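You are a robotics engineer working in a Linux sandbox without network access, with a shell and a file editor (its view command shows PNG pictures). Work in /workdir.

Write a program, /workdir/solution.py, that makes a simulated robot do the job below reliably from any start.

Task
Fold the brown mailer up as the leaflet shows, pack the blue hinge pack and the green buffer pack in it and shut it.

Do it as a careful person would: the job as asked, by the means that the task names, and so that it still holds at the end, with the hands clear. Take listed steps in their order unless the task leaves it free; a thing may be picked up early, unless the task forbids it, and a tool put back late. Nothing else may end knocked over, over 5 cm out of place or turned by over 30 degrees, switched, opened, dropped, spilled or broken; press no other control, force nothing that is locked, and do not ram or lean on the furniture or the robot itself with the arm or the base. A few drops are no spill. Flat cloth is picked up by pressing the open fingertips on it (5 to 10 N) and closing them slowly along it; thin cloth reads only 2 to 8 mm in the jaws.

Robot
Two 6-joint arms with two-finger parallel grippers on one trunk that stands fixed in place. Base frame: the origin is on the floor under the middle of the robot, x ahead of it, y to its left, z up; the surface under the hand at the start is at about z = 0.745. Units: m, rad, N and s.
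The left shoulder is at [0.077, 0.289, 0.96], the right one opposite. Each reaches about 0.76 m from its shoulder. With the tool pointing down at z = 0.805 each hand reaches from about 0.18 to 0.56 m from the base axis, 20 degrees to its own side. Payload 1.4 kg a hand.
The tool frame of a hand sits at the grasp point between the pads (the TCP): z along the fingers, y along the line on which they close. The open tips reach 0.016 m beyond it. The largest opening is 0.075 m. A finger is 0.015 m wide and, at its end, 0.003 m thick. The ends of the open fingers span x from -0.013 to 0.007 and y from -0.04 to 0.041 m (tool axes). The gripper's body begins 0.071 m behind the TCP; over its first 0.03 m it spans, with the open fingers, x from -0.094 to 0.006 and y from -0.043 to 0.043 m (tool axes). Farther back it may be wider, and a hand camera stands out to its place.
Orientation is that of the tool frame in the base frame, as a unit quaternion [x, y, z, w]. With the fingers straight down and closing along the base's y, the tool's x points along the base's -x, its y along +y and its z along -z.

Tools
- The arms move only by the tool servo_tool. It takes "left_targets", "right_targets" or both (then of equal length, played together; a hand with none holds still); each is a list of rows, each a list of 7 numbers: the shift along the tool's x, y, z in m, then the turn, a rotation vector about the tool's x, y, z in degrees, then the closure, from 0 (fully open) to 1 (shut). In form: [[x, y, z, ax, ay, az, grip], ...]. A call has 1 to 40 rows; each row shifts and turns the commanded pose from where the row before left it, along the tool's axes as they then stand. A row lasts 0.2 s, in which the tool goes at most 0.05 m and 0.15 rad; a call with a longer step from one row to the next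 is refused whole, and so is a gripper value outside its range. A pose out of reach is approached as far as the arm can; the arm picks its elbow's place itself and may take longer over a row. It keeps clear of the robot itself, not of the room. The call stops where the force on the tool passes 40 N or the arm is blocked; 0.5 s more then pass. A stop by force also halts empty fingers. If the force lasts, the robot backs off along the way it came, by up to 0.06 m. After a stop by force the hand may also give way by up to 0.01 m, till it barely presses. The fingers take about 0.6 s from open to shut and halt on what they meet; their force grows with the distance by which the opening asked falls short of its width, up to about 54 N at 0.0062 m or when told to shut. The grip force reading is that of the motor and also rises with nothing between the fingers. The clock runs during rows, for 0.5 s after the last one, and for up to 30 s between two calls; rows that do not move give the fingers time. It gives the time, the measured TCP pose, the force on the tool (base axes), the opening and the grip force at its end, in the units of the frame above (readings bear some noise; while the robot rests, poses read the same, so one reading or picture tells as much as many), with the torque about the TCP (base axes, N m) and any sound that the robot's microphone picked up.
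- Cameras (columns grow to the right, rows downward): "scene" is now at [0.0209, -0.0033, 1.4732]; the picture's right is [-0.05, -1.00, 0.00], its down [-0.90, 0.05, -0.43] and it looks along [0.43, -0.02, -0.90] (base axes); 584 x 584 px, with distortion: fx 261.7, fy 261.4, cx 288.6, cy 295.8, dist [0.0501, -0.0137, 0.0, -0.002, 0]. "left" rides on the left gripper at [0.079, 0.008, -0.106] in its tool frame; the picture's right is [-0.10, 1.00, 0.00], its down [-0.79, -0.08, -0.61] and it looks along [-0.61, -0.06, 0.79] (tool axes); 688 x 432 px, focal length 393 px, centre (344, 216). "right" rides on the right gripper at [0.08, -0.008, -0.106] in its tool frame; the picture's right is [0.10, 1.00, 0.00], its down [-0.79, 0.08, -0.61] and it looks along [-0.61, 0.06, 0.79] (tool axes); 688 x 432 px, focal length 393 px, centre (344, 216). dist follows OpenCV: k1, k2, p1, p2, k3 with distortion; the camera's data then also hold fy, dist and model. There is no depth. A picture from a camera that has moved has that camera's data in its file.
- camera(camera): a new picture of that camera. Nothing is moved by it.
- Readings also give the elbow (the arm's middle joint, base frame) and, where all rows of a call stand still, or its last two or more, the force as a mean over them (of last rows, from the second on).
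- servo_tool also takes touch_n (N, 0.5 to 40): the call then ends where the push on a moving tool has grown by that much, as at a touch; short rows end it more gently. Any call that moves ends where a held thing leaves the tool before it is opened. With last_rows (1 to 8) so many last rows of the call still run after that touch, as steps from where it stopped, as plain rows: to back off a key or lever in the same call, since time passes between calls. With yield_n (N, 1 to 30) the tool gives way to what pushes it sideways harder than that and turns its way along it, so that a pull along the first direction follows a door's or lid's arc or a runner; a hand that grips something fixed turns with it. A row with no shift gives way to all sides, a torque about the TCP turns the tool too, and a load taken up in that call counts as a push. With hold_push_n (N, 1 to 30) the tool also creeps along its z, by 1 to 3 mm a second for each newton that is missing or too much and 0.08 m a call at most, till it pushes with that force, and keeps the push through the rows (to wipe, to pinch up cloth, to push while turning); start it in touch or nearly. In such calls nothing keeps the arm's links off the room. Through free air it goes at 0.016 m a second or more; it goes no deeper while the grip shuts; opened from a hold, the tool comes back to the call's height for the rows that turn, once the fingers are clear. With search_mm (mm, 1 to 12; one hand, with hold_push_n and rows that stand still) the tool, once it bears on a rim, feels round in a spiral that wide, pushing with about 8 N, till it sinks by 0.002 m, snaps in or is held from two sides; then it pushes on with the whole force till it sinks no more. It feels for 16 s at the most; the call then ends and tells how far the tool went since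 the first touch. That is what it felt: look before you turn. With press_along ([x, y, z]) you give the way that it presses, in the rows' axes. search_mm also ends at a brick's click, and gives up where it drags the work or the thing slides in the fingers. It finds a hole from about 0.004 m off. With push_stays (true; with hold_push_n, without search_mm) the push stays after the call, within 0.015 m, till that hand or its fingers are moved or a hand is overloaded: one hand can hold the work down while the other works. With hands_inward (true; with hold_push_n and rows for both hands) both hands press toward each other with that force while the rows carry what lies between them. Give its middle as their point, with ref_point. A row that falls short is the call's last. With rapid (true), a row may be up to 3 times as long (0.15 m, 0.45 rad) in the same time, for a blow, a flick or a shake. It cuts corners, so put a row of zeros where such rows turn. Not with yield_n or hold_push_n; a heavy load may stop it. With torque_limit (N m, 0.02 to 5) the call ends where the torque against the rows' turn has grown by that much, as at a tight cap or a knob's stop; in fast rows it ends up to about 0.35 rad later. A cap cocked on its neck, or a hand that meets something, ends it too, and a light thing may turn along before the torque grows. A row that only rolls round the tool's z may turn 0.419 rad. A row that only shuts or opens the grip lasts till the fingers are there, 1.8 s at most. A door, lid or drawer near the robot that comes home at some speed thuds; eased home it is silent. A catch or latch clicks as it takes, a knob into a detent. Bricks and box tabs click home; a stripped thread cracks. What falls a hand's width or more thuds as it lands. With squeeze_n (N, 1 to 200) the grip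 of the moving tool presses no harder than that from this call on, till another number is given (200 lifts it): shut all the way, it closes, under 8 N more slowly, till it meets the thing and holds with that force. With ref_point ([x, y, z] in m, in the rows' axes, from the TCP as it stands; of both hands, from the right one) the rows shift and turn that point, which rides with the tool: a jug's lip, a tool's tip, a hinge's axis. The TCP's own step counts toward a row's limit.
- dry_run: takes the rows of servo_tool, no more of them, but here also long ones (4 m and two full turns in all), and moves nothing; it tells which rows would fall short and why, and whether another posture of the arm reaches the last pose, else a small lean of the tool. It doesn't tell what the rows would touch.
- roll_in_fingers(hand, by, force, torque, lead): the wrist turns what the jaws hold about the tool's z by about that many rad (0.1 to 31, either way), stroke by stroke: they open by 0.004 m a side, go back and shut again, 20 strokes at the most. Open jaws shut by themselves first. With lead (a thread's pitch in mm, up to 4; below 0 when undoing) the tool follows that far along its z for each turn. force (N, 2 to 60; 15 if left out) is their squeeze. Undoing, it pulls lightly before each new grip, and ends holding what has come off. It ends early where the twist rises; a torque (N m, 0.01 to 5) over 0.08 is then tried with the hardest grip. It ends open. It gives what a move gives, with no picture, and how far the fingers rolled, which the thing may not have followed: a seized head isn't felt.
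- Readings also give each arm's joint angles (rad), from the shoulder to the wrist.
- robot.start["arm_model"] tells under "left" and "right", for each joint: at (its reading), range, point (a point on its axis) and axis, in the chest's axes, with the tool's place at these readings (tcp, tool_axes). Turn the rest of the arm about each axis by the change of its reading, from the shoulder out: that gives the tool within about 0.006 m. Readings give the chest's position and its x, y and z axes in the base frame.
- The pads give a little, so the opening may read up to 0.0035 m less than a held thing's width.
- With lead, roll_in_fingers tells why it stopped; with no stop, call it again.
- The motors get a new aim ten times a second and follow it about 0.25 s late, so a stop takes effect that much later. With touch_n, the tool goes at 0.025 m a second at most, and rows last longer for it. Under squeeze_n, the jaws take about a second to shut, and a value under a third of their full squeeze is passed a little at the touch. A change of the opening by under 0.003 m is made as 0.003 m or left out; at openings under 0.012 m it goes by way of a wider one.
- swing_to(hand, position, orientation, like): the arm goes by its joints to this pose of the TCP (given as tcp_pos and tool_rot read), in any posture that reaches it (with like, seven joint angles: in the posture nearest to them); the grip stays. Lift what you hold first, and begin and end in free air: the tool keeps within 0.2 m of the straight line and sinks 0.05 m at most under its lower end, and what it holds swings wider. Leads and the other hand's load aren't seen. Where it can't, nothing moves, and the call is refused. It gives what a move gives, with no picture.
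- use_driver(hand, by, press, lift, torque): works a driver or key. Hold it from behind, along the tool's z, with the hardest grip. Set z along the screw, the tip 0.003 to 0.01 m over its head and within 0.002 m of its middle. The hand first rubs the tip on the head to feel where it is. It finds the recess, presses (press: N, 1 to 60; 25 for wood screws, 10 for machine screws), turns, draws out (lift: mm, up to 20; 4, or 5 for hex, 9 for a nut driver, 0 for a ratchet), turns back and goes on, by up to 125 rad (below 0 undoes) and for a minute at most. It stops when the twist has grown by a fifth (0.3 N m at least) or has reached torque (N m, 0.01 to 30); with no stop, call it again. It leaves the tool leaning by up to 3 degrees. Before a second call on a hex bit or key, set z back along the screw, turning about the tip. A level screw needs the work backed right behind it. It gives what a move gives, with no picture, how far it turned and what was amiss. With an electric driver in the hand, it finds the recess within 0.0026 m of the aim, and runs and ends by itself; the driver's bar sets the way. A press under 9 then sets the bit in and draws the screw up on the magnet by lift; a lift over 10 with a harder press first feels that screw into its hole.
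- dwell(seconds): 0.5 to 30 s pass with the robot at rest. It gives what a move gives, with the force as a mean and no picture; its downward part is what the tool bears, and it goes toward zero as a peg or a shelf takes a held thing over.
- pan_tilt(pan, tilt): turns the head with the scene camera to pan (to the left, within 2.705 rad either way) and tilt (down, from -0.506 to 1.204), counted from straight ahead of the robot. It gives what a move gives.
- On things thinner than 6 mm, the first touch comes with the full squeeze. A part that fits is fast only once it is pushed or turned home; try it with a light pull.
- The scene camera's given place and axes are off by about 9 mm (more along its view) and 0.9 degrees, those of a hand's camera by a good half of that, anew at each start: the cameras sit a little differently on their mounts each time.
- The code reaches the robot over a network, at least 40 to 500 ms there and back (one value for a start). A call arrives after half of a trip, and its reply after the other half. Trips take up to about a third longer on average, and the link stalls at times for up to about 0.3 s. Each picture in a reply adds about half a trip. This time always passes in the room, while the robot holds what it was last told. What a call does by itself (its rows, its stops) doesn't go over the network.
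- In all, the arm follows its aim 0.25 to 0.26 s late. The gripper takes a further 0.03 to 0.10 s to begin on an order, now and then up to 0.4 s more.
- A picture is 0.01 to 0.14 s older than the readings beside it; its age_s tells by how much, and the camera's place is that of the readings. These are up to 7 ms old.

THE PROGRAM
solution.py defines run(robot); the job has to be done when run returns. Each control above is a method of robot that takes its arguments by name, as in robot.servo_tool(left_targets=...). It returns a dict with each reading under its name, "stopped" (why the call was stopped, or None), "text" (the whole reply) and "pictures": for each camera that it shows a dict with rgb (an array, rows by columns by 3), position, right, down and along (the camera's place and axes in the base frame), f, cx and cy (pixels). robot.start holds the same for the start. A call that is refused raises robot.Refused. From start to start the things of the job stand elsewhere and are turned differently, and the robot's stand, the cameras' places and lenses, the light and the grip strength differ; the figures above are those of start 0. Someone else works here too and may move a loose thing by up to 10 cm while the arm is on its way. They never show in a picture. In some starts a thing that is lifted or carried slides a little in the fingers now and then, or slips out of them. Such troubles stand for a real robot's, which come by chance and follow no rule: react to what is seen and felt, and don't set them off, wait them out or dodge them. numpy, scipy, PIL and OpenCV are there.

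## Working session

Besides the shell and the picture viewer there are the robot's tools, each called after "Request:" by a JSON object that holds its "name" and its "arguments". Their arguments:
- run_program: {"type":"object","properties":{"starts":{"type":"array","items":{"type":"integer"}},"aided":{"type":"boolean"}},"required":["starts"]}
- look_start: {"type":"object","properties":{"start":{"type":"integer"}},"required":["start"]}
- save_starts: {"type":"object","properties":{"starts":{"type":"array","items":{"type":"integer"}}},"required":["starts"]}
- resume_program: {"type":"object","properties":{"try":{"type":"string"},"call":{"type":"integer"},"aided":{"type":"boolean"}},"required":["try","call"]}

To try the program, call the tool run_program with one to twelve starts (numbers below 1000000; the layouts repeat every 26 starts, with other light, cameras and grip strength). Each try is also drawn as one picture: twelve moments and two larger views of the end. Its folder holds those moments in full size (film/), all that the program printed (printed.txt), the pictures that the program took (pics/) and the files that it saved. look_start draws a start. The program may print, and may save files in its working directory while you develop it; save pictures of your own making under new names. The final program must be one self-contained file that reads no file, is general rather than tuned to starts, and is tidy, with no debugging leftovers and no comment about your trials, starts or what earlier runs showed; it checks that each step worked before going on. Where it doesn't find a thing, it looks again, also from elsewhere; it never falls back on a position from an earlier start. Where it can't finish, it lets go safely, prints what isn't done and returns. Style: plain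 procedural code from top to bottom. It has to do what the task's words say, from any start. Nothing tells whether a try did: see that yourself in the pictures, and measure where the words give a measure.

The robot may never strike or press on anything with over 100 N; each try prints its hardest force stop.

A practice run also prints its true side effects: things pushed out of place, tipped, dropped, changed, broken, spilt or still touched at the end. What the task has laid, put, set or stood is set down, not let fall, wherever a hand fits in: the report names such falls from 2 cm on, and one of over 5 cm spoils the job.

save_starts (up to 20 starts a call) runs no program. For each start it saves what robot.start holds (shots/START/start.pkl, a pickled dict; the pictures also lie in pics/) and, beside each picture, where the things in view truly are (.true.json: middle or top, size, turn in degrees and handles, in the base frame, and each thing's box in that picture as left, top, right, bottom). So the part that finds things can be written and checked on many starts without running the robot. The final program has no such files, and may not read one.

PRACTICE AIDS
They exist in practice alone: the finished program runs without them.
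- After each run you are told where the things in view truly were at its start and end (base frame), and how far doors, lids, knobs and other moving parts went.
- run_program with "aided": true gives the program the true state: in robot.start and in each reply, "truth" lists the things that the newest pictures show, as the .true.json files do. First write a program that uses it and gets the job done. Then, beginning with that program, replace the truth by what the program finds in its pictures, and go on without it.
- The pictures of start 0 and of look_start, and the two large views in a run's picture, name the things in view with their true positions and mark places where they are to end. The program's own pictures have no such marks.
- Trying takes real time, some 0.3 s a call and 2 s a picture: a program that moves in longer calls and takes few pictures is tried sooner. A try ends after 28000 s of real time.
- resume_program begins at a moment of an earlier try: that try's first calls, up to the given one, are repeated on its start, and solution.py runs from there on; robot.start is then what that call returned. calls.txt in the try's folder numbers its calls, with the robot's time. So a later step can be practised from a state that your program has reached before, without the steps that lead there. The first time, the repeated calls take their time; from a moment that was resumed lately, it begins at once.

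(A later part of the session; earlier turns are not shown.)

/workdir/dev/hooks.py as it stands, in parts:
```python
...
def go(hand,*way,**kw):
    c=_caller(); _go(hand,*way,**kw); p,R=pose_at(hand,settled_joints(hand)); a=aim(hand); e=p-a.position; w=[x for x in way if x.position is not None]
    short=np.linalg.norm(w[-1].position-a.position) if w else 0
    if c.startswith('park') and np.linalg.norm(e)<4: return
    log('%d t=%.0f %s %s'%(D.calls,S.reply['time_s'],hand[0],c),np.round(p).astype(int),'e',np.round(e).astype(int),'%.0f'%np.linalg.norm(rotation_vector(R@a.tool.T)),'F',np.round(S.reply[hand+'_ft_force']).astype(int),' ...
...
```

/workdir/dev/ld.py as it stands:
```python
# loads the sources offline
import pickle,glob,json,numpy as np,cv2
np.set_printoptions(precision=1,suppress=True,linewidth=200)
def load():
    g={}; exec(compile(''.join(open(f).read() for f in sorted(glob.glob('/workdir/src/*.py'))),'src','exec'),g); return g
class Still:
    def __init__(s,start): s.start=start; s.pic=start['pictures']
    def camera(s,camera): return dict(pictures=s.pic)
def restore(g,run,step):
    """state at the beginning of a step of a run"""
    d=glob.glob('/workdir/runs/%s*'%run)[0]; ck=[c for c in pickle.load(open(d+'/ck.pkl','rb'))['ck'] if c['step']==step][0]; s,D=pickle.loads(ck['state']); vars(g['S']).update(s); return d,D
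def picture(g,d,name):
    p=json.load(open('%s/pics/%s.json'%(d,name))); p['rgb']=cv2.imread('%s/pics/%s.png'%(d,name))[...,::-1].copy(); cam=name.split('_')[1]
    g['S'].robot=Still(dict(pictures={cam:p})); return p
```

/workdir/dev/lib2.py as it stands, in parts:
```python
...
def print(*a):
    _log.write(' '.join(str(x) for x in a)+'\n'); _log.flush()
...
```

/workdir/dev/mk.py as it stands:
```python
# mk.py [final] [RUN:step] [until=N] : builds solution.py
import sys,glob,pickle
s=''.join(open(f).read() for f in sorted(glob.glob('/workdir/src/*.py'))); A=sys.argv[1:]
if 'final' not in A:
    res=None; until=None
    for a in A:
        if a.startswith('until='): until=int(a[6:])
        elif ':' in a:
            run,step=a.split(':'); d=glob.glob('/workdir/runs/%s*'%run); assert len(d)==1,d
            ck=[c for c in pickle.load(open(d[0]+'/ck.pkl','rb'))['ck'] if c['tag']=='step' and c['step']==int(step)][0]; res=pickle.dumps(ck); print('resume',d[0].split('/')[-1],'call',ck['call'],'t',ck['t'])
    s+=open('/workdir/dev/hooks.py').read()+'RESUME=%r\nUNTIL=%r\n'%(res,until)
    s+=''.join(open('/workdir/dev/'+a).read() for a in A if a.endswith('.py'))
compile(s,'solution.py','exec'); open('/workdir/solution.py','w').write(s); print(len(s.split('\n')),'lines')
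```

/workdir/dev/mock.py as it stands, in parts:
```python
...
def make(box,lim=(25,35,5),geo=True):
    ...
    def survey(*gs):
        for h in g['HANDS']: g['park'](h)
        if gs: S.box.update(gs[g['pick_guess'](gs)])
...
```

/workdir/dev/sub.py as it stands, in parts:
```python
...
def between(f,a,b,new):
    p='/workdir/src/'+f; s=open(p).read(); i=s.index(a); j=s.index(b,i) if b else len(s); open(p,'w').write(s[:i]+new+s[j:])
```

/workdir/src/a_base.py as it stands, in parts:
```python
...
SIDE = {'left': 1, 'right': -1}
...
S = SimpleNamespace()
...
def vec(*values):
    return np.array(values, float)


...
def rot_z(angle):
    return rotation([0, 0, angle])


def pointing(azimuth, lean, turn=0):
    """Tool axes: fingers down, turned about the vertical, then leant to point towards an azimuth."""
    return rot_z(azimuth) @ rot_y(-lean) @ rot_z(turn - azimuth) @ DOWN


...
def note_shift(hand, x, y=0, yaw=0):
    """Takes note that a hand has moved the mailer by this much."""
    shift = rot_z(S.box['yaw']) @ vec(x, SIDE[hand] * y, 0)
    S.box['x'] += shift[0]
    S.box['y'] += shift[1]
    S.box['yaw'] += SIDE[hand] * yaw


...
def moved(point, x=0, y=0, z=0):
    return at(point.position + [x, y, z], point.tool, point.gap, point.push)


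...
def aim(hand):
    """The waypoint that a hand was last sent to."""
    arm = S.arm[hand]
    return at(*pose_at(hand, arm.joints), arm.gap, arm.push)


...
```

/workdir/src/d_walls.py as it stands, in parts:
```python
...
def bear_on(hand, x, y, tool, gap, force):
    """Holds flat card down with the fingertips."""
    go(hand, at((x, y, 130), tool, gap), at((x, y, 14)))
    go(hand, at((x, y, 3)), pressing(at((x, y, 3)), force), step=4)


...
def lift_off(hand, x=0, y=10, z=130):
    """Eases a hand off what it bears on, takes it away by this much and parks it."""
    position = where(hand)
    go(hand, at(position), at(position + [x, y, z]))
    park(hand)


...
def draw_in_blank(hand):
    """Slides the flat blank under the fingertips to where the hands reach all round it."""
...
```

View /workdir/runs/075_start50/film.png

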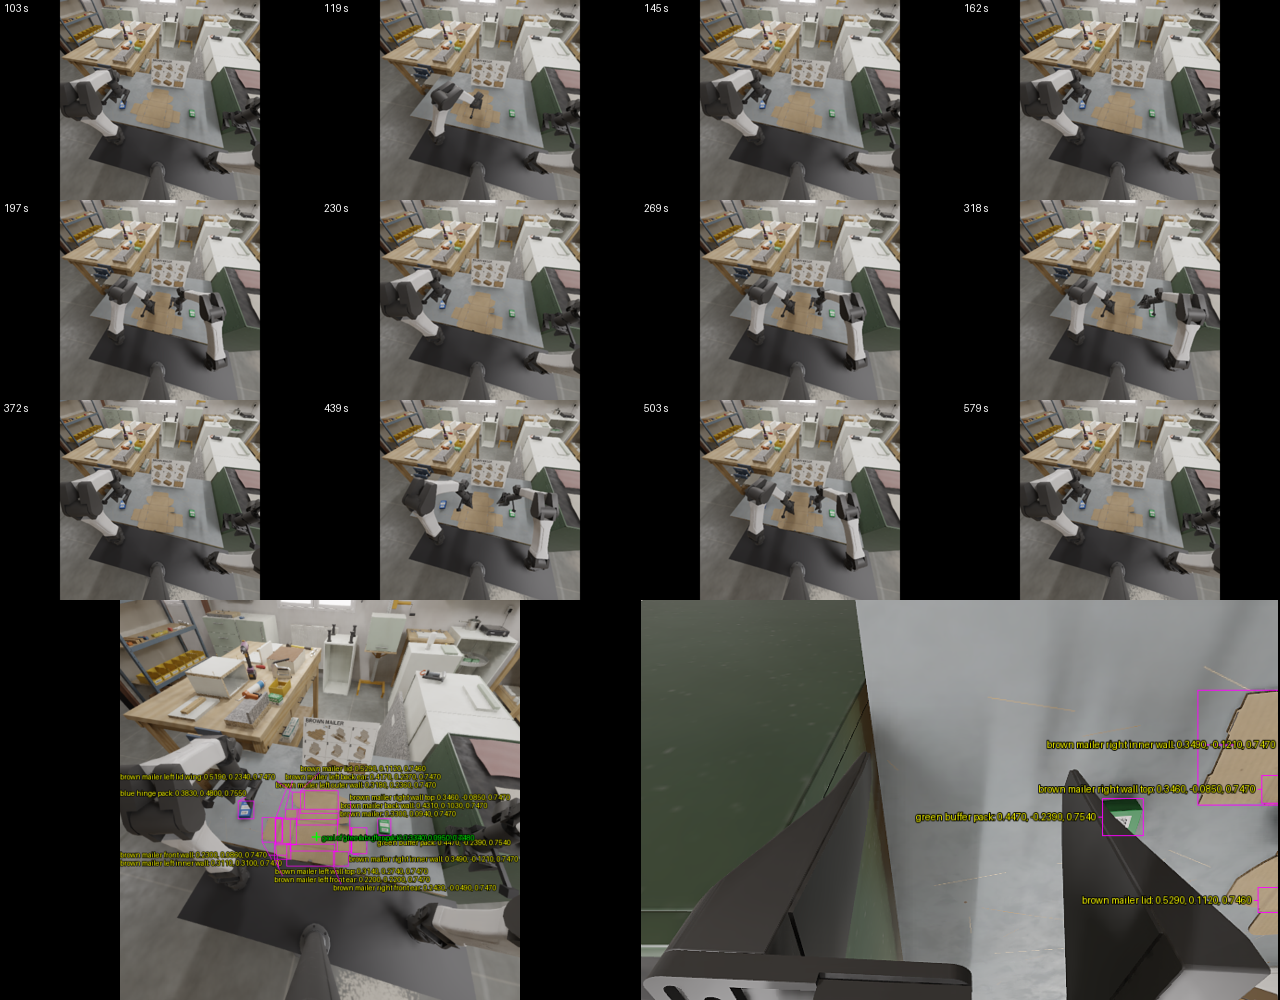

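```bash
cd /workdir; cat dev/t7.py; cat dev/mock.py; ls runs/075_start50; grep -n "raise_back_wall:[34]" runs/07[3]*/log.txt runs/063*/log.txt | cut -c1-150
```

```text
# near-straight elbows and joint limits, for each layout's measured arm errors
import sys; sys.path.insert(0,'/workdir/dev')
from mock import *
import re,collections
runs={}
for d in sorted(glob.glob('/workdir/runs/0[5-9][0-9]_start*/ck.pkl')):
    k=int(re.search(r'start(\d+)',d)[1])%26
    ck=[c for c in pickle.load(open(d,'rb'))['ck'] if c['step']==1 and c['tag']=='step']
    if ck: runs[k]=pickle.loads(ck[0]['state'])[0]
pickle.dump(runs,open('/tmp/layouts.pkl','wb'))
for k in (eval(sys.argv[1]) if len(sys.argv)>1 else sorted(runs)):
    s=runs[k]; b=s['box']; g=make((b['x'],b['y'],b['yaw']),lim=(-1,-1,-99),geo=False); S=g['S']; S.lead=s['lead']
    for h in g['HANDS']: S.arm[h].errors=s['arm'][h].errors
    bad=collections.OrderedDict(); rt=g['rows_to']
    def rows_to(h,q,*a):
        f=sys._getframe(1)
        while f.f_code.co_name in ('plan','go','go2','pinch','lift_off'): f=f.f_back
        lim=S.arm[h].limits; m=np.minimum(q-lim[:,0],lim[:,1]-q); key=f.f_code.co_name+':%d'%(f.f_lineno-f.f_code.co_firstlineno)+h[0]
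        if q[2]<0.55: bad[key+' el']=min(bad.get(key+' el',9),round(q[2],2))
        if m.min()<0.01: bad[key+' lim']=int(m.argmin())
        return rt(h,q,*a)
    g['rows_to']=rows_to; n=[0]; sys.stdout=open('/dev/null','w')
    for name,step,*a in g['STEPS'][1:]:
        n[0]=0
        def pg(gs):
            n[0]+=1
            return -1 if step.__name__=='fold_side_wall' and n[0]==1 else 0
        g['pick_guess']=pg; S.robot.width=2; g['require']=lambda c,t:None; g['look']=lambda c:None; g['likeliest']=lambda v,b:b[0]
        if step.__name__!='pack': step(*a)
    sys.stdout=sys.__stdout__
    print(k,'%.0f %.0f'%(b['x'],b['y']),S.lead,'; '.join('%s %s'%x for x in bad.items()),flush=True)
# offline rehearsal with a perfect robot: python errors, long rows, IK shortfalls, clearances
import sys; sys.path.insert(0,'/workdir/dev')
from ld import *; import viz
from scipy.spatial import cKDTree
def dense(G): return np.vstack([np.vstack([x,(x[:,None]+x[None]).reshape(-1,3)/2]) if len(x)<17 else np.vstack([x[:13]*t+x[13:]*(1-t) for t in np.linspace(0,1,9)]) for x in G])
def make(box,lim=(25,35,5),geo=True):
    g=load(); S=g['S']; st=pickle.load(open('/workdir/shots/0/start.pkl','rb')); trace=[]
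    class Mock:
        start=st; Refused=KeyError; width=2; t=0
        def swing_to(s,**kw): return S.reply
        def servo_tool(s,**kw):
            r=dict(S.reply,text='heard: click',stopped=None); k=3 if kw.get('rapid') else 1
            for h in g['HANDS']:
                a=S.arm[h]; r[h+'_joint angles']=np.insert(a.joints+g['PLAY']*a.way,2,0); r[h+'_opening']=max(a.gap,s.width)/1e3
                for row in kw.get(h+'_targets',[]):
                    s.t+=.2
                    if np.linalg.norm(row[:3])>.05*k or np.linalg.norm(row[3:6])>8.5*k: print('LONG ROW',h,np.round(row,3))
            s.t+=.7
            return r
        def dwell(s,seconds): s.t+=seconds; return s.servo_tool()
    g['set_up'](Mock()); S.box=g['flat_blank'](*box[:2],745,box[2] if len(box)>2 else 0)
    def survey(*gs):
        for h in g['HANDS']: g['park'](h)
        if gs: S.box.update(gs[g['pick_guess'](gs)])
    g['survey']=survey; g['pick_guess']=lambda gs:0; jf=g['joints_for']; go=g['go']
    def joints_for(h,p,R,q):
        q=jf(h,p,R,q); pp,RR=g['pose_at'](h,q); trace.append((h,q,np.linalg.norm(p-pp),np.linalg.norm(g['rotation_vector'](R@RR.T)))); return q
    def parts(h,q,op):
        a=S.arm[h]; R=np.eye(3); t=a.chest; P=[];A=[]
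        for ax,pt,d in zip(a.axes,a.points,q-a.home):
            P.append(R@pt+t);A.append(R@ax); r=g['rotation'](ax*np.degrees(d)); t=R@(pt-r@pt)+t; R=R@r
        p,R,_=g['forward'](h,q); wc=p+R@[-44,0,-182]; d=(P[4]-wc)/np.linalg.norm(P[4]-wc)
        return [x@R.T+p for x in viz.gripper(op)]+[viz.cyl(wc+d*30,wc+d*88,31),viz.cyl(P[3]-A[3]*35,P[3]+A[3]*35,31),viz.cyl(P[3],P[2],28)]
    def go2(h,*way,**kw):
        trace.clear(); op=S.arm[h].gap; go(h,*way,**kw); w=[999,999,999,0,0]; o=g['OTHER'][h]; f=sys._getframe(1)
        O=cKDTree(dense(parts(o,S.arm[o].joints,S.arm[o].gap))) if geo else None
        for _,q,e0,e1 in trace[::2]+trace[-1:]:
            w[3:]=max(w[3],e0),max(w[4],e1)
            if not geo: continue
            C=parts(h,q,min(op,S.arm[h].gap)); A=dense(C); d=np.linalg.norm(np.maximum(0,np.c_[A[:,0]-160,np.abs(A[:,2]-848)-18,np.abs(A[:,1])-350]),axis=1).min()
            w[:3]=min(w[0],d),min(w[1],O.query(A)[0].min()),min(w[2],min(x[:,2].min() for x in C[10:])-745)
        if w[0]<lim[0] or w[1]<lim[1] or w[2]<lim[2] or w[3]>2 or w[4]>3: print(box,f.f_code.co_name,f.f_lineno-f.f_code.co_firstlineno,h,g['aim'](h).position.round(),'plate %.0f hands %.0f table %.0f ik %.0f %.0f'%tuple(w))
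    g['joints_for']=joints_for; g['go']=go2
    return g
if __name__=='__main__':
  for box in eval(sys.argv[1]):
    g=make(box); S=g['S']; n=[0]
    for name,step,*a in g['STEPS'][1:]:
        n[0]=0
        def pg(gs):
            n[0]+=1
            return -1 if step.__name__=='fold_side_wall' and n[0]==1 else 0
        g['pick_guess']=pg; S.robot.width=2
        if step.__name__=='pack':
            c=[0]; S.robot.width=g['PACKS'][a[0]][0][0]; g['look']=lambda c:None
            g['place_in_tray']=lambda v,n:(c.__setitem__(0,c[0]+1),None if c[0]==1 else 1)[1]; g['find_pack']=lambda v,n:(340,330 if a[1]>0 else -300,20)
        step(*a)
    print(box,'time %.0f'%S.robot.t)
calls.txt
ck.pkl
film
film.png
log.txt
pics
printed.txt
solution.py
runs/073_start26/log.txt:42:80 t=179 l raise_back_wall:3 [113 135  24] e [ 2 -1  0] 0 F [-3 -1  2] op 37  | box [-1  0  1] -0 
runs/073_start26/log.txt:43:81 t=181 l raise_back_wall:4 [115 134  23] e [ 3 -2  0] 0 F [-2  0  0] op 2  | box [-1 -1  1] -0 
runs/073_start27/log.txt:47:87 t=164 l raise_back_wall:3 [108 136  25] e [-3  1  2] 1 F [-2  0  2] op 38  | box [0 0 0] 0 
runs/073_start27/log.txt:48:88 t=165 l raise_back_wall:4 [108 136  23] e [-4  0 -1] 0 F [0 0 2] op 2  | box [0 0 1] 0 
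runs/073_start28/log.txt:43:80 t=150 l raise_back_wall:3 [107 138  20] e [-5  2 -4] 1 F [-1  1  1] op 38  | box [0 0 0] -0 
runs/073_start28/log.txt:44:81 t=151 l raise_back_wall:4 [107 134  21] e [-4 -2 -3] 2 F [0 0 1] op 2  | box [ 2 -2  1] 1 lbe=34
runs/073_start29/log.txt:42:78 t=166 r raise_back_wall:3 [112 135  23] e [ 1 -1 -1] 1 F [-1  0  1] op 37  | box [ 0 -1  1] 0 
runs/073_start29/log.txt:43:79 t=167 r raise_back_wall:4 [113 135  22] e [ 2 -1 -2] 0 F [-1 -1  1] op 2  | box [ 0 -1  1] 0 
runs/073_start30/log.txt:42:80 t=153 r raise_back_wall:3 [112 136  25] e [1 0 1] 1 F [-2 -1  1] op 39  | box [0 0 1] -0 
runs/073_start30/log.txt:43:81 t=155 r raise_back_wall:4 [113 134  25] e [ 1 -1  1] 0 F [-2  0  0] op 2  | box [-1  1  1] -0 
runs/073_start31/log.txt:48:87 t=152 r raise_back_wall:3 [112 136  23] e [ 1  0 -1] 0 F [-2 -1  0] op 38  | box [0 0 1] -0 
runs/073_start31/log.txt:49:88 t=153 r raise_back_wall:4 [113 135  23] e [ 1 -1 -1] 0 F [-2 -1  1] op 2  | box [-1  0  1] -0 
runs/073_start32/log.txt:47:85 t=170 l raise_back_wall:3 [112 136  25] e [1 0 1] 1 F [-3  1  2] op 38  | box [0 0 1] -0 
runs/073_start32/log.txt:48:86 t=172 l raise_back_wall:4 [114 135  23] e [ 2  0 -1] 0 F [-1  0  0] op 2  | box [-1  0  1] -0 
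runs/073_start33/log.txt:47:85 t=188 r raise_back_wall:3 [110 134  23] e [-1 -2 -1] 0 F [0 0 0] op 37  | box [0 0 0] 0 
runs/073_start33/log.txt:48:86 t=190 r raise_back_wall:4 [109 133  21] e [-3 -3 -3] 0 F [-2  0  2] op 2  | box [0 1 1] 0 
runs/073_start35/log.txt:47:87 t=171 l raise_back_wall:3 [108 137  21] e [-3  1 -3] 1 F [-1 -1  0] op 38  | box [-1  0  0] 0 
runs/073_start35/log.txt:48:88 t=173 l raise_back_wall:4 [108 135  23] e [-3 -1 -1] 1 F [-2  0  2] op 2  | box [ 0 -1  1] 0 
runs/073_start39/log.txt:52:92 t=183 r raise_back_wall:3 [111 137  25] e [0 1 1] 1 F [-4 -1  1] op 37  | box [0 0 1] 0 
runs/073_start39/log.txt:53:93 t=184 r raise_back_wall:4 [111 136  24] e [0 0 0] 0 F [-2 -1  0] op 2  | box [0 2 1] 0 
runs/073_start46/log.txt:48:85 t=168 l raise_back_wall:3 [110 135  24] e [-2 -1  0] 0 F [0 0 0] op 38  | box [-1  0  1] -0 
runs/073_start46/log.txt:49:86 t=169 l raise_back_wall:4 [109 135  22] e [-3 -1 -2] 0 F [0 0 1] op 2  | box [-1  0  1] -0 
runs/073_start50/log.txt:139:204 t=445 r raise_back_wall:3 [103 138  17] e [-6  1 -8] 2 F [ 0 -1  0] op 39 SHORT 3 | box [0 1 1] 0 
runs/073_start50/log.txt:140:205 t=446 r raise_back_wall:4 [116 134  35] e [ 8 -3 11] 3 F [0 1 0] op 0  | box [0 1 1] 0 
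runs/073_start50/log.txt:178:251 t=548 r raise_back_wall:3 [106 137  13] e [ -6   2 -11] 2 F [ 3  0 -1] op 39  | box [-1  1  0] -0 
runs/073_start50/log.txt:179:252 t=549 r raise_back_wall:4 [108 136  13] e [ -3   0 -11] 1 F [ 1  1 -1] op 0  | box [-1  1  0] -0 
runs/073_start50/log.txt:217:304 t=658 r raise_back_wall:3 [108 137  17] e [-3  1 -7] 1 F [ 2  1 -1] op 38  | box [0 0 0] -0 
runs/073_start50/log.txt:218:305 t=660 r raise_back_wall:4 [111 135  23] e [0 0 0] 0 F [1 0 0] op 0  | box [0 0 0] -0 
runs/073_start50/log.txt:256:357 t=768 r raise_back_wall:3 [106 137  11] e [ -5   1 -13] 2 F [ 1  0 -2] op 38  | box [0 0 0] -0 
runs/073_start50/log.txt:257:358 t=770 r raise_back_wall:4 [108 136  11] e [ -3   0 -12] 1 F [ 1  1 -2] op 0  | box [0 0 0] -0 
runs/073_start50/log.txt:296:410 t=878 r raise_back_wall:3 [120 133  35] e [ 8 -3 11] 3 F [0 0 2] op 38  | box [0 0 0] 0 
runs/073_start50/log.txt:297:411 t=880 r raise_back_wall:4 [115 134  27] e [ 3 -1  3] 1 F [1 0 0] op 0  | box [0 0 0] 0 
runs/063_start13/log.txt:74:113 t=255 r raise_back_wall:3 [112 137  21] e [ 0  0 -1] 1 F [-4  0  1] op 28  | box [0 1 0] -0 
runs/063_start13/log.txt:75:114 t=257 r raise_back_wall:4 [112 135  20] e [ 1 -2 -2] 1 F [-2  0  0] op 2  | box [0 2 1] -0 rbe=33
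runs/063_start15/log.txt:47:78 t=164 l raise_back_wall:3 [111 137  22] e [-1  0  0] 0 F [ 2  0 -1] op 28  | box [0 0 1] -0 
runs/063_start15/log.txt:48:79 t=165 l raise_back_wall:4 [111 136  22] e [ 0 -1  0] 0 F [-2  0  0] op 2  | box [-1  0  1] -0 
runs/063_start16/log.txt:47:78 t=159 r raise_back_wall:3 [113 137  23] e [2 0 1] 1 F [-2  0  0] op 28  | box [-1  0  0] -0 
runs/063_start16/log.txt:48:79 t=160 r raise_back_wall:4 [113 137  23] e [2 0 1] 1 F [1 0 0] op 2  | box [-1  1  1] 1 
runs/063_start17/log.txt:53:86 t=173 r raise_back_wall:3 [112 138  23] e [0 1 1] 1 F [1 0 0] op 28  | box [0 1 0] 0 
runs/063_start17/log.txt:54:87 t=174 r raise_back_wall:4 [110 137  21] e [-2  0 -1] 0 F [-2  0  1] op 2  | box [0 0 1] -1 
runs/063_start18/log.txt:47:78 t=163 r raise_back_wall:3 [113 137  23] e [1 0 0] 0 F [-3 -1  1] op 27  | box [0 0 1] 0 
runs/063_start18/log.txt:48:79 t=164 r raise_back_wall:4 [114 137  22] e [2 0 0] 0 F [-1 -1  1] op 2  | box [0 2 2] 0 
runs/063_start19/log.txt:42:71 t=133 r raise_back_wall:3 [114 139  23] e [3 2 1] 1 F [-4  0  2] op 28  | box [0 0 1] 0 
runs/063_start19/log.txt:43:72 t=134 r raise_back_wall:4 [115 139  23] e [3 2 1] 1 F [-3  0  0] op 2  | box [0 0 0] 0 
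runs/063_start20/log.txt:47:78 t=163 l raise_back_wall:3 [111 138  23] e [-1  1  0] 0 F [1 0 0] op 28  | box [0 0 1] -0 
runs/063_start20/log.txt:48:79 t=164 l raise_back_wall:4 [111 137  22] e [-1  0  0] 0 F [-1  0  1] op 2  | box [0 0 1] -0 
runs/063_start21/log.txt:47:78 t=172 r raise_back_wall:3 [112 137  22] e [0 0 0] 1 F [-4  0  1] op 28  | box [0 0 1] 0 
runs/063_start21/log.txt:48:79 t=173 r raise_back_wall:4 [112 135  23] e [ 1 -1  1] 0 F [-1  0  1] op 2  | box [0 1 1] 0 
runs/063_start22/log.txt:47:78 t=154 l raise_back_wall:3 [111 137  22] e [0 0 0] 1 F [-2  1  1] op 28  | box [0 0 0] -0 
runs/063_start22/log.txt:48:79 t=155 l raise_back_wall:4 [112 136  22] e [0 0 0] 1 F [-1  0  0] op 2  | box [-1 -2  2] -0 
runs/063_start23/log.txt:47:78 t=177 l raise_back_wall:3 [109 138  23] e [-2  1  1] 0 F [-4  0  0] op 28  | box [0 0 1] -0 
runs/063_start23/log.txt:48:79 t=178 l raise_back_wall:4 [110 137  23] e [-1  0  0] 0 F [-1  0 -1] op 2  | box [ 0 -1  1] -0 
runs/063_start24/log.txt:52:83 t=181 r raise_back_wall:3 [113 135  27] e [ 2 -2  5] 1 F [-2 -1  1] op 28  | box [-1  0  0] 0 
runs/063_start24/log.txt:53:84 t=182 r raise_back_wall:4 [111 136  24] e [ 0 -1  2] 0 F [0 0 0] op 0  | box [-1  0  0] 0 
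runs/063_start24/log.txt:92:131 t=278 r raise_back_wall:3 [117 135  34] e [ 6 -2 11] 2 F [ 0 -1  1] op 28  | box [0 0 0] 0 
runs/063_start24/log.txt:93:132 t=280 r raise_back_wall:4 [102 139  10] e [ -9   2 -12] 3 F [ 1  0 -1] op 2  | box [-7  3  0] 0 
runs/063_start24/log.txt:132:183 t=391 r raise_back_wall:3 [113 137  24] e [2 0 1] 1 F [-4  0  0] op 28  | box [ 1  0 11] -0 TILT 9 
runs/063_start24/log.txt:133:184 t=392 r raise_back_wall:4 [112 136  23] e [1 0 1] 0 F [-1 -1  1] op 2  | box [ 1  2 12] -0 TILT 9 
runs/063_start25/log.txt:47:78 t=147 r raise_back_wall:3 [112 136  20] e [ 1 -1 -2] 0 F [-4  0  0] op 28  | box [-1  0  1] 0 
runs/063_start25/log.txt:48:79 t=148 r raise_back_wall:4 [114 136  21] e [ 2 -1 -2] 0 F [-1  0  0] op 2  | box [-1  1  1] 0 
```

```bash
cd /workdir; cat dev/ld.py; cat > /tmp/j.py <<'E'
import sys; sys.path.insert(0,'/workdir/dev')
from mock import *
runs=pickle.load(open('/tmp/layouts.pkl','rb'))
for k in sorted(runs):
    s=runs[k]; b=s['box']; 
    out=[]
    for X in (b['x'],320,280):
        g=make((X,b['y'],b['yaw']),lim=(-1,-1,-99),geo=False); S=g['S']; h=s['lead']
        for hh in g['HANDS']: S.arm[hh].errors=s['arm'][hh].errors
        p=g['on_ear'](1,0,36,45,38); q=g['joints_for'](h,p.position,p.tool,S.arm[h].home)
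        out.append(np.round(q,2))
    print(k,h,'%.0f %.0f %.1f'%(b['x'],b['y'],b['yaw']),*out)
print(S.arm['right'].limits.T, S.arm['right'].points, S.arm['right'].axes, S.arm['right'].home)
print(runs[24]['arm']['right'].errors.round(1))
E
python3 /tmp/j.py
```

```text
# loads the sources offline
import pickle,glob,json,numpy as np,cv2
np.set_printoptions(precision=1,suppress=True,linewidth=200)
def load():
    g={}; exec(compile(''.join(open(f).read() for f in sorted(glob.glob('/workdir/src/*.py'))),'src','exec'),g); return g
class Still:
    def __init__(s,start): s.start=start; s.pic=start['pictures']
    def camera(s,camera): return dict(pictures=s.pic)
def restore(g,run,step):
    """state at the beginning of a step of a run"""
    d=glob.glob('/workdir/runs/%s*'%run)[0]; ck=[c for c in pickle.load(open(d+'/ck.pkl','rb'))['ck'] if c['step']==step][0]; s,D=pickle.loads(ck['state']); vars(g['S']).update(s); return d,D
def picture(g,d,name):
    p=json.load(open('%s/pics/%s.json'%(d,name))); p['rgb']=cv2.imread('%s/pics/%s.png'%(d,name))[...,::-1].copy(); cam=name.split('_')[1]
    g['S'].robot=Still(dict(pictures={cam:p})); return p
0 left 330 -27 -0.6 [ 0.1  1.4  0.7  1.5  0.6 -0.2] [ 0.1  1.3  0.8  1.4  0.6 -0.2] [ 0.1  1.1  1.2  1.2  0.6 -0.2]
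1 left 423 -6 3.5 [ 0.1  1.6  0.3  1.3  0.6 -0.1] [ 0.1  1.2  1.1  1.2  0.7 -0.3] [ 0.1  1.1  1.4  1.   0.7 -0.3]
2 left 384 -22 0.8 [ 0.1  1.6  0.3  1.5  0.6 -0.2] [ 0.1  1.3  0.9  1.3  0.6 -0.3] [ 0.1  1.1  1.3  1.1  0.6 -0.3]
3 right 390 29 0.9 [ 0.1  1.6  0.3  1.5  0.6 -0. ] [ 0.1  1.4  0.8  1.4  0.7 -0.2] [ 0.1  1.1  1.2  1.2  0.6 -0.2]
4 right 316 77 0.9 [ 0.2  1.3  0.8  1.2  0.6 -0.1] [ 0.2  1.4  0.8  1.3  0.6 -0.1] [ 0.2  1.2  1.2  1.   0.6 -0. ]
5 right 303 80 1.3 [ 0.2  1.3  1.   1.2  0.6 -0.1] [ 0.2  1.4  0.8  1.4  0.6 -0.1] [ 0.2  1.2  1.2  1.1  0.6 -0. ]
6 left 374 -88 -2.2 [0.2 1.6 0.3 1.4 0.6 0. ] [ 0.2  1.4  0.7  1.4  0.6 -0.1] [ 0.3  1.2  1.2  1.1  0.6 -0.1]
7 right 420 27 0.2 [0.1 1.7 0.1 1.4 0.6 0.1] [ 0.1  1.3  0.9  1.3  0.6 -0.2] [ 0.1  1.1  1.3  1.1  0.6 -0.2]
8 left 386 -34 -1.5 [ 0.1  1.6  0.3  1.5  0.6 -0.1] [ 0.1  1.4  0.8  1.5  0.6 -0.3] [ 0.1  1.2  1.2  1.2  0.6 -0.3]
9 left 417 -6 2.8 [ 0.1  1.6  0.3  1.3  0.6 -0.1] [ 0.1  1.2  1.1  1.2  0.6 -0.3] [ 0.1  1.1  1.4  1.   0.6 -0.2]
10 left 375 -40 -2.3 [ 0.1  1.6  0.3  1.5  0.7 -0.1] [ 0.2  1.4  0.7  1.5  0.7 -0.3] [ 0.2  1.2  1.1  1.2  0.7 -0.3]
11 right 373 21 -0.7 [ 0.1  1.6  0.3  1.5  0.7 -0.2] [ 0.1  1.3  0.9  1.3  0.7 -0.3] [ 0.2  1.1  1.3  1.1  0.7 -0.2]
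12 right 326 124 -0.3 [0.3 1.4 0.8 1.1 0.6 0.1] [0.3 1.3 0.9 1.1 0.6 0.1] [0.3 1.1 1.3 0.8 0.6 0.1]
13 right 442 112 -2.4 [0.3 1.6 0.2 1.1 0.6 0.2] [0.3 1.2 1.1 1.  0.6 0. ] [0.4 1.1 1.4 0.8 0.6 0.1]
14 right 368 121 -0.9 [0.3 1.6 0.2 1.3 0.6 0.1] [0.3 1.3 0.9 1.  0.6 0.1] [0.4 1.1 1.3 0.7 0.6 0.1]
15 left 377 -22 0.6 [ 0.1  1.6  0.3  1.5  0.6 -0.1] [ 0.1  1.3  0.9  1.3  0.6 -0.2] [ 0.1  1.1  1.3  1.1  0.6 -0.2]
16 right 380 65 -1.7 [0.2 1.6 0.2 1.4 0.6 0.1] [ 0.2  1.2  1.   1.1  0.6 -0. ] [0.2 1.1 1.4 0.9 0.6 0. ]
17 right 431 14 -1.2 [0.1 1.7 0.1 1.4 0.6 0.1] [ 0.1  1.3  1.   1.3  0.6 -0.2] [ 0.1  1.1  1.3  1.1  0.6 -0.2]
18 right 383 85 1.7 [0.2 1.6 0.2 1.5 0.6 0.1] [ 0.2  1.4  0.8  1.3  0.6 -0.1] [ 0.2  1.1  1.2  1.1  0.6 -0. ]
19 right 321 30 1.3 [ 0.1  1.4  0.8  1.4  0.6 -0.3] [ 0.1  1.4  0.8  1.4  0.6 -0.3] [ 0.1  1.2  1.2  1.2  0.6 -0.2]
20 left 435 -23 0.5 [0.1 1.5 0.3 1.3 0.6 0. ] [ 0.1  1.3  0.9  1.3  0.6 -0.3] [ 0.1  1.1  1.3  1.1  0.6 -0.2]
21 right 374 25 -0.2 [ 0.1  1.6  0.3  1.5  0.7 -0.1] [ 0.1  1.3  0.9  1.3  0.7 -0.2] [ 0.1  1.1  1.3  1.1  0.7 -0.2]
22 left 373 -84 -1.2 [0.2 1.6 0.4 1.4 0.6 0. ] [ 0.2  1.4  0.8  1.3  0.6 -0.1] [ 0.3  1.1  1.2  1.   0.6 -0. ]
23 left 369 -27 -0.4 [ 0.1  1.6  0.3  1.5  0.7 -0.1] [ 0.1  1.3  0.8  1.3  0.7 -0.2] [ 0.1  1.1  1.2  1.1  0.7 -0.2]
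24 right 376 144 3.8 [0.3 1.6 0.1 1.3 0.6 0.3] [0.3 1.6 0.3 1.5 0.6 0.1] [0.3 1.2 1.  1.1 0.5 0.1]
25 right 386 76 0.0 [0.2 1.6 0.2 1.5 0.6 0. ] [ 0.2  1.3  0.9  1.2  0.6 -0.1] [ 0.3  1.1  1.3  1.   0.6 -0.1]
[[-2.6 -1.5  0.1 -1.5  0.1 -2. ]
 [ 3.   2.   3.   1.5  3.1  2. ]] [[  60.  -300.   -40.9]
 [  79.3 -294.6    0. ]
 [ 165.6 -270.8  248.3]
 [ 408.5 -203.7  238. ]
 [ 446.6 -193.2  164. ]
 [ 408.5 -203.5  128.7]] [[ 0.   0.   1. ]
 [-0.3  1.   0. ]
 [-0.3  1.   0. ]
 [-0.3  1.   0. ]
 [-1.  -0.3  0. ]
 [-0.   0.  -1. ]] [0.3 0.3 1.5 1.3 1.6 0.3]
[ 4.3  1.1 -1.8 -4.6  2.8 -2.9 -0.2  0.2 -0.3 -0.5 -0.  -0.  -6.  -4.6  6.2 -0.1  0.4 -0. ]
```

```bash
cd /workdir; cat dev/sub.py; python3 - <<'E'
import sys; sys.path.insert(0,'dev')
from sub import *
between('d_walls.py','def draw_in_blank','def bend_up_back_ear','''def draw_in_blank(hand):
    """Strokes the flat blank to where the hands reach all round it; it follows about half the way."""
    for _ in range(7):
        way = vec(min(0, 300 - S.box['x']), np.clip(S.box['y'], -100, 100) - S.box['y'])
        length = np.linalg.norm(way)
        if length < 12:
            return
        stroke = rot_z(-S.box['yaw'])[:2, :2] @ way * [1, SIDE[hand]] * (1 + 26 / length)
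        bear_on(hand, 55, 0, pointing(0, 28), 60, 4)
        go(hand, moved(aim(hand), *stroke), step=8)
        lift_off(hand)
        note_shift(hand, *stroke / 2)
        survey()
    raise RuntimeError('the blank has not come along')


''')
E
sed -n 68,90p src/d_walls.py; python3 dev/mock.py "[(280,100),(290,-20)]" 2>&1 | cut -c1-150 | head -40; python3 dev/mk.py 073_start50:1 until=3
```

```text
def sub(f,*pairs):
    p='/workdir/src/'+f; s=open(p).read()
    for a,b in zip(pairs[::2],pairs[1::2]):
        assert s.count(a)==1,(s.count(a),a); s=s.replace(a,b)
    open(p,'w').write(s)
def between(f,a,b,new):
    p='/workdir/src/'+f; s=open(p).read(); i=s.index(a); j=s.index(b,i) if b else len(s); open(p,'w').write(s[:i]+new+s[j:])
    return moved(point, x=x, z=max(0, clearance - (BULK @ point.tool.T + point.position)[:, 2].min()))


def on_front_wall(angle, up, gap=None):
    return on_ear(FRONT, angle, 0, up, -135, 90, gap)


def draw_in_blank(hand):
    """Strokes the flat blank to where the hands reach all round it; it follows about half the way."""
    for _ in range(7):
        way = vec(min(0, 300 - S.box['x']), np.clip(S.box['y'], -100, 100) - S.box['y'])
        length = np.linalg.norm(way)
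        if length < 12:
            return
        stroke = rot_z(-S.box['yaw'])[:2, :2] @ way * [1, SIDE[hand]] * (1 + 26 / length)
        bear_on(hand, 55, 0, pointing(0, 28), 60, 4)
        go(hand, moved(aim(hand), *stroke), step=8)
        lift_off(hand)
        note_shift(hand, *stroke / 2)
        survey()
    raise RuntimeError('the blank has not come along')


Traceback (most recent call last):
  File "/workdir/dev/mock.py", line 57, in <module>
    step(*a)
    ~~~~^^^^
  File "src", line 974, in raise_end_walls
AttributeError: 'types.SimpleNamespace' object has no attribute 'lead'. Did you mean: 'heard'?
resume 073_start50 call 53 t 103.1
1685 lines
```

```bash
cd /workdir; cat > dev/t8.py <<'E'
# clearances of the first steps
import sys; sys.path.insert(0,'/workdir/dev')
from mock import *
for box in eval(sys.argv[1]):
    g=make(box,lim=(20,20,-3)); S=g['S']; S.lead='left' if box[1]<0 else 'right'; g['require']=lambda c,t:None
    g['raise_end_walls']()
E
python3 dev/t8.py "[(280,100),(285,-20),(290,-90),(430,110)]" | cut -c1-150
```

```text
(280, 100) raise_front_wall 6 left [-135.  -30.   38.] plate 12 hands 185 table 68 ik 0 0
(280, 100) raise_front_wall 7 left [-90. -30.  34.] plate 16 hands 146 table 64 ik 0 0
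(285, -20) raise_back_wall 8 left [170. 141.  35.] plate 119 hands 483 table 19 ik 0 3
(285, -20) raise_front_wall 6 right [-135.  -30.   38.] plate 12 hands 185 table 68 ik 0 0
(285, -20) raise_front_wall 7 right [-90. -30.  34.] plate 16 hands 146 table 64 ik 0 0
(290, -90) raise_front_wall 6 right [-135.  -30.   38.] plate 12 hands 185 table 68 ik 0 0
(290, -90) raise_front_wall 7 right [-90. -30.  34.] plate 16 hands 146 table 64 ik 0 0
(430, 110) draw_in_blank 9 left [-101.  -12.    3.] plate 16 hands 358 table 60 ik 0 0
(430, 110) lift_off 3 left [-101.   -2.  133.] plate 16 hands 358 table 60 ik 0 0
(430, 110) draw_in_blank 9 left [-23.  -6.   3.] plate 16 hands 358 table 60 ik 0 0
(430, 110) lift_off 3 left [-23.   4. 133.] plate 16 hands 358 table 60 ik 0 0
(430, 110) draw_in_blank 9 left [16. -3.  3.] plate 16 hands 358 table 60 ik 0 0
(430, 110) lift_off 3 left [ 16.   7. 133.] plate 16 hands 358 table 60 ik 0 0
(430, 110) raise_front_wall 6 left [-135.  -30.   38.] plate 12 hands 185 table 68 ik 0 0
(430, 110) raise_front_wall 7 left [-90. -30.  34.] plate 16 hands 146 table 64 ik 0 0
```

Request:
{"name": "resume_program", "arguments": {"try": "073_start50", "call": 53, "aided": true}}

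```text
start 50: the program ran to its end; ended at 376 s after 91 calls; force stops 0; side effects: none; picture: runs/076_start50/film.png
truly, at the start (base frame, m): brown mailer middle [0.375, 0.125, 0.746], turned -90.0 degrees; blue hinge pack middle [0.383, 0.48, 0.755], turned -74.0 degrees; brown mailer inside top [0.379, 0.125, 0.748], turned -90.0 degrees; green buffer pack middle [0.447, -0.239, 0.754], turned -84.0 degrees; brown mailer left inner wall middle [0.375, 0.342, 0.746], turned to 0.0 degrees (shut 90.0, open 0.0); brown mailer left wall top middle [0.375, 0.305, 0.746], turned to 0.0 degrees (shut 90.0, open 0.0); brown mailer left outer wall middle [0.375, 0.267, 0.746], turned to 0.0 degrees (shut 90.0, open 0.0); brown mailer left front ear middle [0.276, 0.26, 0.746], turned to -0.0 degrees (shut 90.0, open 0.0); brown mailer left back ear middle [0.474, 0.26, 0.746], turned to 0.0 degrees (shut 90.0, open 0.0); brown mailer front wall middle [0.275, 0.125, 0.746], turned to 0.0 degrees (shut 90.0, open 0.0); brown mailer back wall middle [0.476, 0.125, 0.746], turned to -0.0 degrees (shut 90.0, open 0.0); brown mailer left lid wing middle [0.576, 0.248, 0.746], turned to 0.0 degrees (shut 90.0, open 0.0); brown mailer lid middle [0.574, 0.125, 0.746], turned to 0.0 degrees (shut 90.0, open 0.0); brown mailer right inner wall middle [0.375, -0.092, 0.746], turned to 0.0 degrees (shut 90.0, open 0.0); brown mailer right front ear middle [0.276, -0.01, 0.746], turned to -0.0 degrees (shut 90.0, open 0.0); brown mailer right wall top middle [0.375, -0.055, 0.746], turned to 0.0 degrees (shut 90.0, open 0.0)
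truly, at the end (base frame, m): brown mailer middle [0.403, 0.092, 0.746], turned -94.0 degrees; blue hinge pack middle [0.383, 0.48, 0.755], turned -74.0 degrees; brown mailer inside top [0.407, 0.092, 0.748], turned -94.0 degrees; green buffer pack middle [0.446, -0.239, 0.754], turned -85.0 degrees; brown mailer left front ear middle [0.342, 0.232, 0.779], turned to -0.7 degrees (shut 90.0, open 0.0); brown mailer left inner wall middle [0.419, 0.308, 0.747], turned to 0.5 degrees (shut 90.0, open 0.0); brown mailer left wall top middle [0.417, 0.271, 0.747], turned to 0.7 degrees (shut 90.0, open 0.0); brown mailer left outer wall middle [0.414, 0.234, 0.747], turned to 0.0 degrees (shut 90.0, open 0.0); brown mailer left lid wing middle [0.512, 0.207, 0.876], turned to 0.0 degrees (shut 90.0, open 0.0); brown mailer left back ear middle [0.488, 0.221, 0.778], turned to -0.9 degrees (shut 90.0, open 0.0); brown mailer front wall middle [0.332, 0.098, 0.78], turned to 82.4 degrees (shut 90.0, open 0.0); brown mailer lid middle [0.502, 0.084, 0.875], turned to -0.1 degrees (shut 90.0, open 0.0); brown mailer right inner wall middle [0.386, -0.124, 0.746], turned to 0.2 degrees (shut 90.0, open 0.0); brown mailer tuck flap middle [0.526, 0.082, 0.967], turned to 0.0 degrees (shut 90.0, open 0.0); brown mailer back wall middle [0.477, 0.086, 0.78], turned to 75.5 degrees (shut 90.0, open 0.0); brown mailer right wall top middle [0.389, -0.087, 0.747], turned to -0.2 degrees (shut 90.0, open 0.0)
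truly, parts that move: brown mailer left inner wall turns from 90 (shut) to 0 (open) degrees: 0 at the start, 0 to 0.5 on the way, 0.5 at the end; brown mailer left wall top turns from 90 (shut) to 0 (open) degrees: 0 at the start, 0 to 0.7 on the way, 0.7 at the end; brown mailer left outer wall turns from 90 (shut) to 0 (open) degrees: 0 at the start, 0 to 1.7 on the way, 0 at the end; brown mailer left front ear turns from 90 (shut) to 0 (open) degrees: -0 at the start, -6.7 to 1.3 on the way, -0.7 at the end; brown mailer left back ear turns from 90 (shut) to 0 (open) degrees: 0 at the start, -0.9 to 0.1 on the way, -0.9 at the end; brown mailer front wall turns from 90 (shut) to 0 (open) degrees: 0 at the start, 0 to 139.2 on the way, 82.4 at the end; brown mailer back wall turns from 90 (shut) to 0 (open) degrees: -0 at the start, -0 to 142.3 on the way, 75.5 at the end; brown mailer left lid wing turns from 90 (shut) to 0 (open) degrees: 0 at the start, 0 to 0 on the way, 0 at the end
```

```bash
cd /workdir; cut -c1-160 runs/076_start50/log.txt | head -60; cat dev/v.sh; dev/v.sh 073_start35 428 452 170
```

```text
== STEP 1 raise_end_walls call 53 t=107
58 SURVEY raise_end_walls:2 at 376 143 3.8 moved 0 -0 q=0.96 miss=10 extra=15  
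      TRUE box [0 0 0] -0 
59 t=117 l bear_on:2 [54  0 14] e [-1  0  0] 0 F [ 1 -1  0] op 59  | box [0 0 0] -0 
60 t=119 l bear_on:3 [53 -1  8] e [-2 -1  5] 0 F [-2  1  9] op 59  | box [0 0 0] -0 
  ! 61  ["left hand out of reach, approached as far as the arm can: row 15 (row 15: the arm would meet the robot's body; short by 0.004 m and 0.0 rad)"]
62 t=124 l draw_in_blank:9 [-27 -47  12] e [2 1 1] 0 F [0 0 1] op 59 SHORT 20 | box [-45 -27   0] -2 
63 t=126 l lift_off:3 [-27 -38 143] e [ 0 -1  1] 0 F [ 0  0 -2] op 59  | box [-45 -27   0] -2 
66 SURVEY draw_in_blank:12 at 332 114 2.3 moved 6 -1 q=0.79 miss=0 extra=0  
      TRUE box [0 0 0] -0 
67 t=136 l bear_on:2 [52  0 14] e [-3  0  0] 0 F [0 1 2] op 60  | box [0 0 0] -0 
68 t=138 l bear_on:3 [50  0  8] e [-5  0  5] 0 F [-2  0 10] op 59  | box [0 0 0] -0 
  ! 69  ["left hand out of reach, approached as far as the arm can: row 8 (row 8: the arm would meet the robot's body; short by 0.005 m and 0.0 rad)"]
70 t=142 l draw_in_blank:9 [ 17 -18  11] e [1 1 1] 0 F [-1  0  1] op 60 SHORT 20 | box [-19 -11   0] -0 
71 t=144 l lift_off:3 [ 16  -7 142] e [-1  2  1] 0 F [ 0  1 -2] op 60  | box [-19 -11   0] -0 
74 SURVEY draw_in_blank:12 at 314 102 1.8 moved 10 0 q=0.77 miss=153 extra=0  
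      TRUE box [0 0 0] 0 
75 t=155 l bear_on:2 [53  0 14] e [-2  0  0] 0 F [-1 -1  1] op 62  | box [0 0 0] 0 
76 t=157 l bear_on:3 [52 -1  9] e [-3 -1  6] 0 F [-3  2 11] op 61  | box [0 0 0] 0 
  ! 77  ["left hand out of reach, approached as far as the arm can: row 6 (row 6: the arm would meet the robot's body; short by 0.005 m and 0.0 rad)"]
78 t=160 l draw_in_blank:9 [35 -6 11] e [2 3 1] 1 F [0 1 0] op 62 SHORT 21 | box [-8 -2  0] 0 
79 t=162 l lift_off:3 [ 36   5 142] e [0 1 1] 0 F [-1  0 -1] op 62  | box [-8 -2  0] 0 
82 SURVEY draw_in_blank:12 at 306 100 2.1 moved 12 1 q=0.77 miss=430 extra=0  
      TRUE box [0 0 0] -0 
83 t=172 l bear_on:2 [18 30 14] e [-2  0  0] 1 F [0 1 1] op 0  | box [0 0 0] -0 
84 t=174 l bear_on:3 [17 32  4] e [-3  2  1] 1 F [ 1  0 17] op 0  | box [0 0 0] -0 
85 t=180 r flick:11 [ 93 133  24] e [-2 -1 -1] 0 F [0 0 0] op 75  | box [0 0 0] -0 
86 t=182 r flick:12 [ 93 135  10] e [-2  1 -4] 1 F [-1 -1  3] op 75  | box [0 0 0] -0 
87 t=185 r flick:14 [ 92 129   8] e [-3 24 -1] 5 F [-2 -6  5] op 75  | box [0 0 0] -0 
89 t=188 r flick:16 [95 96 55] e [0 1 3] 1 F [ 3  2 -1] op 75  | box [0 0 0] -0 rbe=7
91 t=191 r flick:20 [ 95 146  82] e [ 0  1 -1] 0 F [1 1 0] op 75  | box [0 0 0] -0 
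92 t=193 r flick:11 [ 93 132  25] e [-2 -1  0] 0 F [0 0 0] op 75  | box [0 0 0] -0 
93 t=194 r flick:12 [ 93 136  10] e [-2  2 -4] 1 F [ 1 -1  5] op 75  | box [0 0 0] -0 
94 t=197 r flick:14 [ 92 128   8] e [-3 24 -2] 5 F [-1 -4  4] op 75  | box [0 0 0] -0 
96 t=200 r flick:16 [ 91 110  45] e [-4 16 -8] 4 F [-1 -2 -1] op 75  | box [0 0 0] -0 rbe=45
98 t=203 r flick:21 [94 82 61] e [-1  7 -3] 2 F [-2 -2  0] op 75  | box [0 0 0] -0 rbe=76
99   wait 2 | box [0 0 0] -0 
100 t=208 r flick:23 [ 95 154  88] e [0 0 0] 0 F [0 0 0] op 75  | box [0 0 0] -0 rbe=40
101 t=211 r bend_up_back_ear:6 [107 135  24] e [-1 -1  0] 0 F [-2  0  1] op 38  | box [0 0 0] -0 
102 t=212 r bend_up_back_ear:7 [110 137  21] e [ 1  1 -2] 1 F [-1 -2  0] op 2  | box [0 0 0] -0 rbe=37
103 t=214 r bend_up_back_ear:8 [109 178  96] e [1 0 1] 1 F [ 0  0 -1] op 38  | box [0 0 0] -0 
104 t=217 l lift_off:3 [ 17  42 135] e [0 0 1] 0 F [-2  0 -1] op 0  | box [0 0 0] -0 
109 SURVEY raise_end_walls:7 at 307 100 2.3 moved 0 -0 q=0.76 miss=421 extra=0 rbe=36 
      TRUE box [0 0 0] -0 rbe=37
110 t=234 r raise_back_wall:3 [112 134  25] e [ 1 -2  1] 0 F [-4 -1  1] op 38  | box [0 0 0] -0 
111 t=235 r raise_back_wall:4 [113 134  23] e [ 2 -2 -1] 0 F [-2  0  0] op 2  | box [0 3 2] 1 rbe=35
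113 t=249 r raise_back_wall:8 [142 136  42] e [-6 -6  7] 4 F [-1  0  4] op 2  | box [106   7   6] 2 TILT 4 B=140 F=4 rbe=-15
114   wait 28 | box [-8  7  5] 3 TILT 4 B=142
115 t=285 r raise_back_wall:14 [ 84 139  53] e [ 4 -1  6] 1 F [-2 -1  1] op 2  | box [12  6 11] -3 TILT 7 B=66 F=1 rbe=16
116 t=290 l raise_front_wall:4 [-136  -32  137] e [-1 -2  0] 0 F [0 0 0] op 75  | box [ 0  2 11] -0 TILT 7 lO=2
117 t=292 l raise_front_wall:6 [-138  -27   38] e [-3  3  0] 0 F [ 0 -2  2] op 75  | box [ 0  2 11] -0 TILT 7 
118 t=294 l raise_front_wall:7 [-90 -31  34] e [ 0 -1  0] 0 F [-1  1  1] op 75  | box [ 0  3 11] -0 TILT 7 
119 t=295 l raise_front_wall:8 [-84 -33  38] e [ 6 -3  4] 2 F [0 1 2] op 2  | box [-1  1 12] 1 TILT 8 F=36
120 t=299 r raise_front_wall:13 [ 68 141  49] e [-1  0  0] 1 F [0 1 0] op 2  | box [-1  1 11] -0 TILT 9 B=82 lO=0
121 t=300 r raise_front_wall:15 [ 68 141  50] e [-1  0  1] 1 F [ 2 -1  2] op 22  | box [-1  1 11] -0 TILT 9 rbe=8
122 t=302 r raise_front_wall:16 [ 57 204  87] e [-1 -1  0] 0 F [1 1 0] op 22  | box [-1  1 11] -0 TILT 9 B=78 rbe=5
125 t=314 l raise_front_wall:23 [-71 -30  36] e [11  1  3] 3 F [-2  2  2] op 2  | box [-4  4  7] 1 TILT 6 B=76 F=96
126 t=320 l raise_front_wall:25 [-83 -29  27] e [0 1 1] 0 F [ 1 -2  0] op 2  | box [-2  4  4] -0 TILT 3 F=56
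127 t=321 l raise_front_wall:26 [-83 -29  28] e [-1  1  1] 0 F [0 0 0] op 22  | box [-3  4  1] -0 F=52
128 t=323 l raise_front_wall:27 [-130  -32  104] e [ 0 -2  1] 0 F [ 1  0 -1] op 22  | box [-3  4  0] -0 F=50
#!/bin/bash
# v.sh RUN_startN from to : log lines of these calls
awk -v a=$2 -v b=$3 '$1~/^[0-9]+$/{on=($1>=a&&$1<=b)} on' /workdir/runs/$1/log.txt | grep -v -E "let_go|^ +TRUE" | sed 's/\[ */[/g; s/  */ /g; s/ t=[0-9]*//' | cut -c1-${4:-150}
429 SURVEY measure_lid:2 at 429 2 2.9 moved -0 0 q=0.91 miss=384 extra=0 F=88 B=90 Lid=36 Tuck=76 lW=89 rW=84 
430 l measure_lid:3 [-1 240 160] e [-1 0 0] 0 F [-2 1 0] op 75 | box [-1 1 0] -0 
433 LID 43 true 40.6
== STEP 14 shut_lid right call 433
434 SURVEY shut_lid:2 at 429 2 2.7 moved 0 0 q=0.92 miss=394 extra=0 F=88 B=93 Lid=43 Tuck=76 lW=89 rW=84 
435 l steady:4 [-7 107 86] e [-2 1 0] 0 F [0 0 0] op 5 | box [-1 1 0] 0 
436 l steady:5 [-8 107 70] e [-3 1 -1] 1 F [1 1 10] op 5 | box [-1 1 0] 0 
 ! 437 stopped in row 5 (left hand): the arm was blocked (hand on something outside); the commanded pose is now the measured one []
 ! 441 stopped in row 7 (left hand): the arm was blocked (hand on something outside); the commanded pose is now the measured one []
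 ! 445 stopped in row 7 (left hand): the arm was blocked (hand on something outside); the commanded pose is now the measured one []
```

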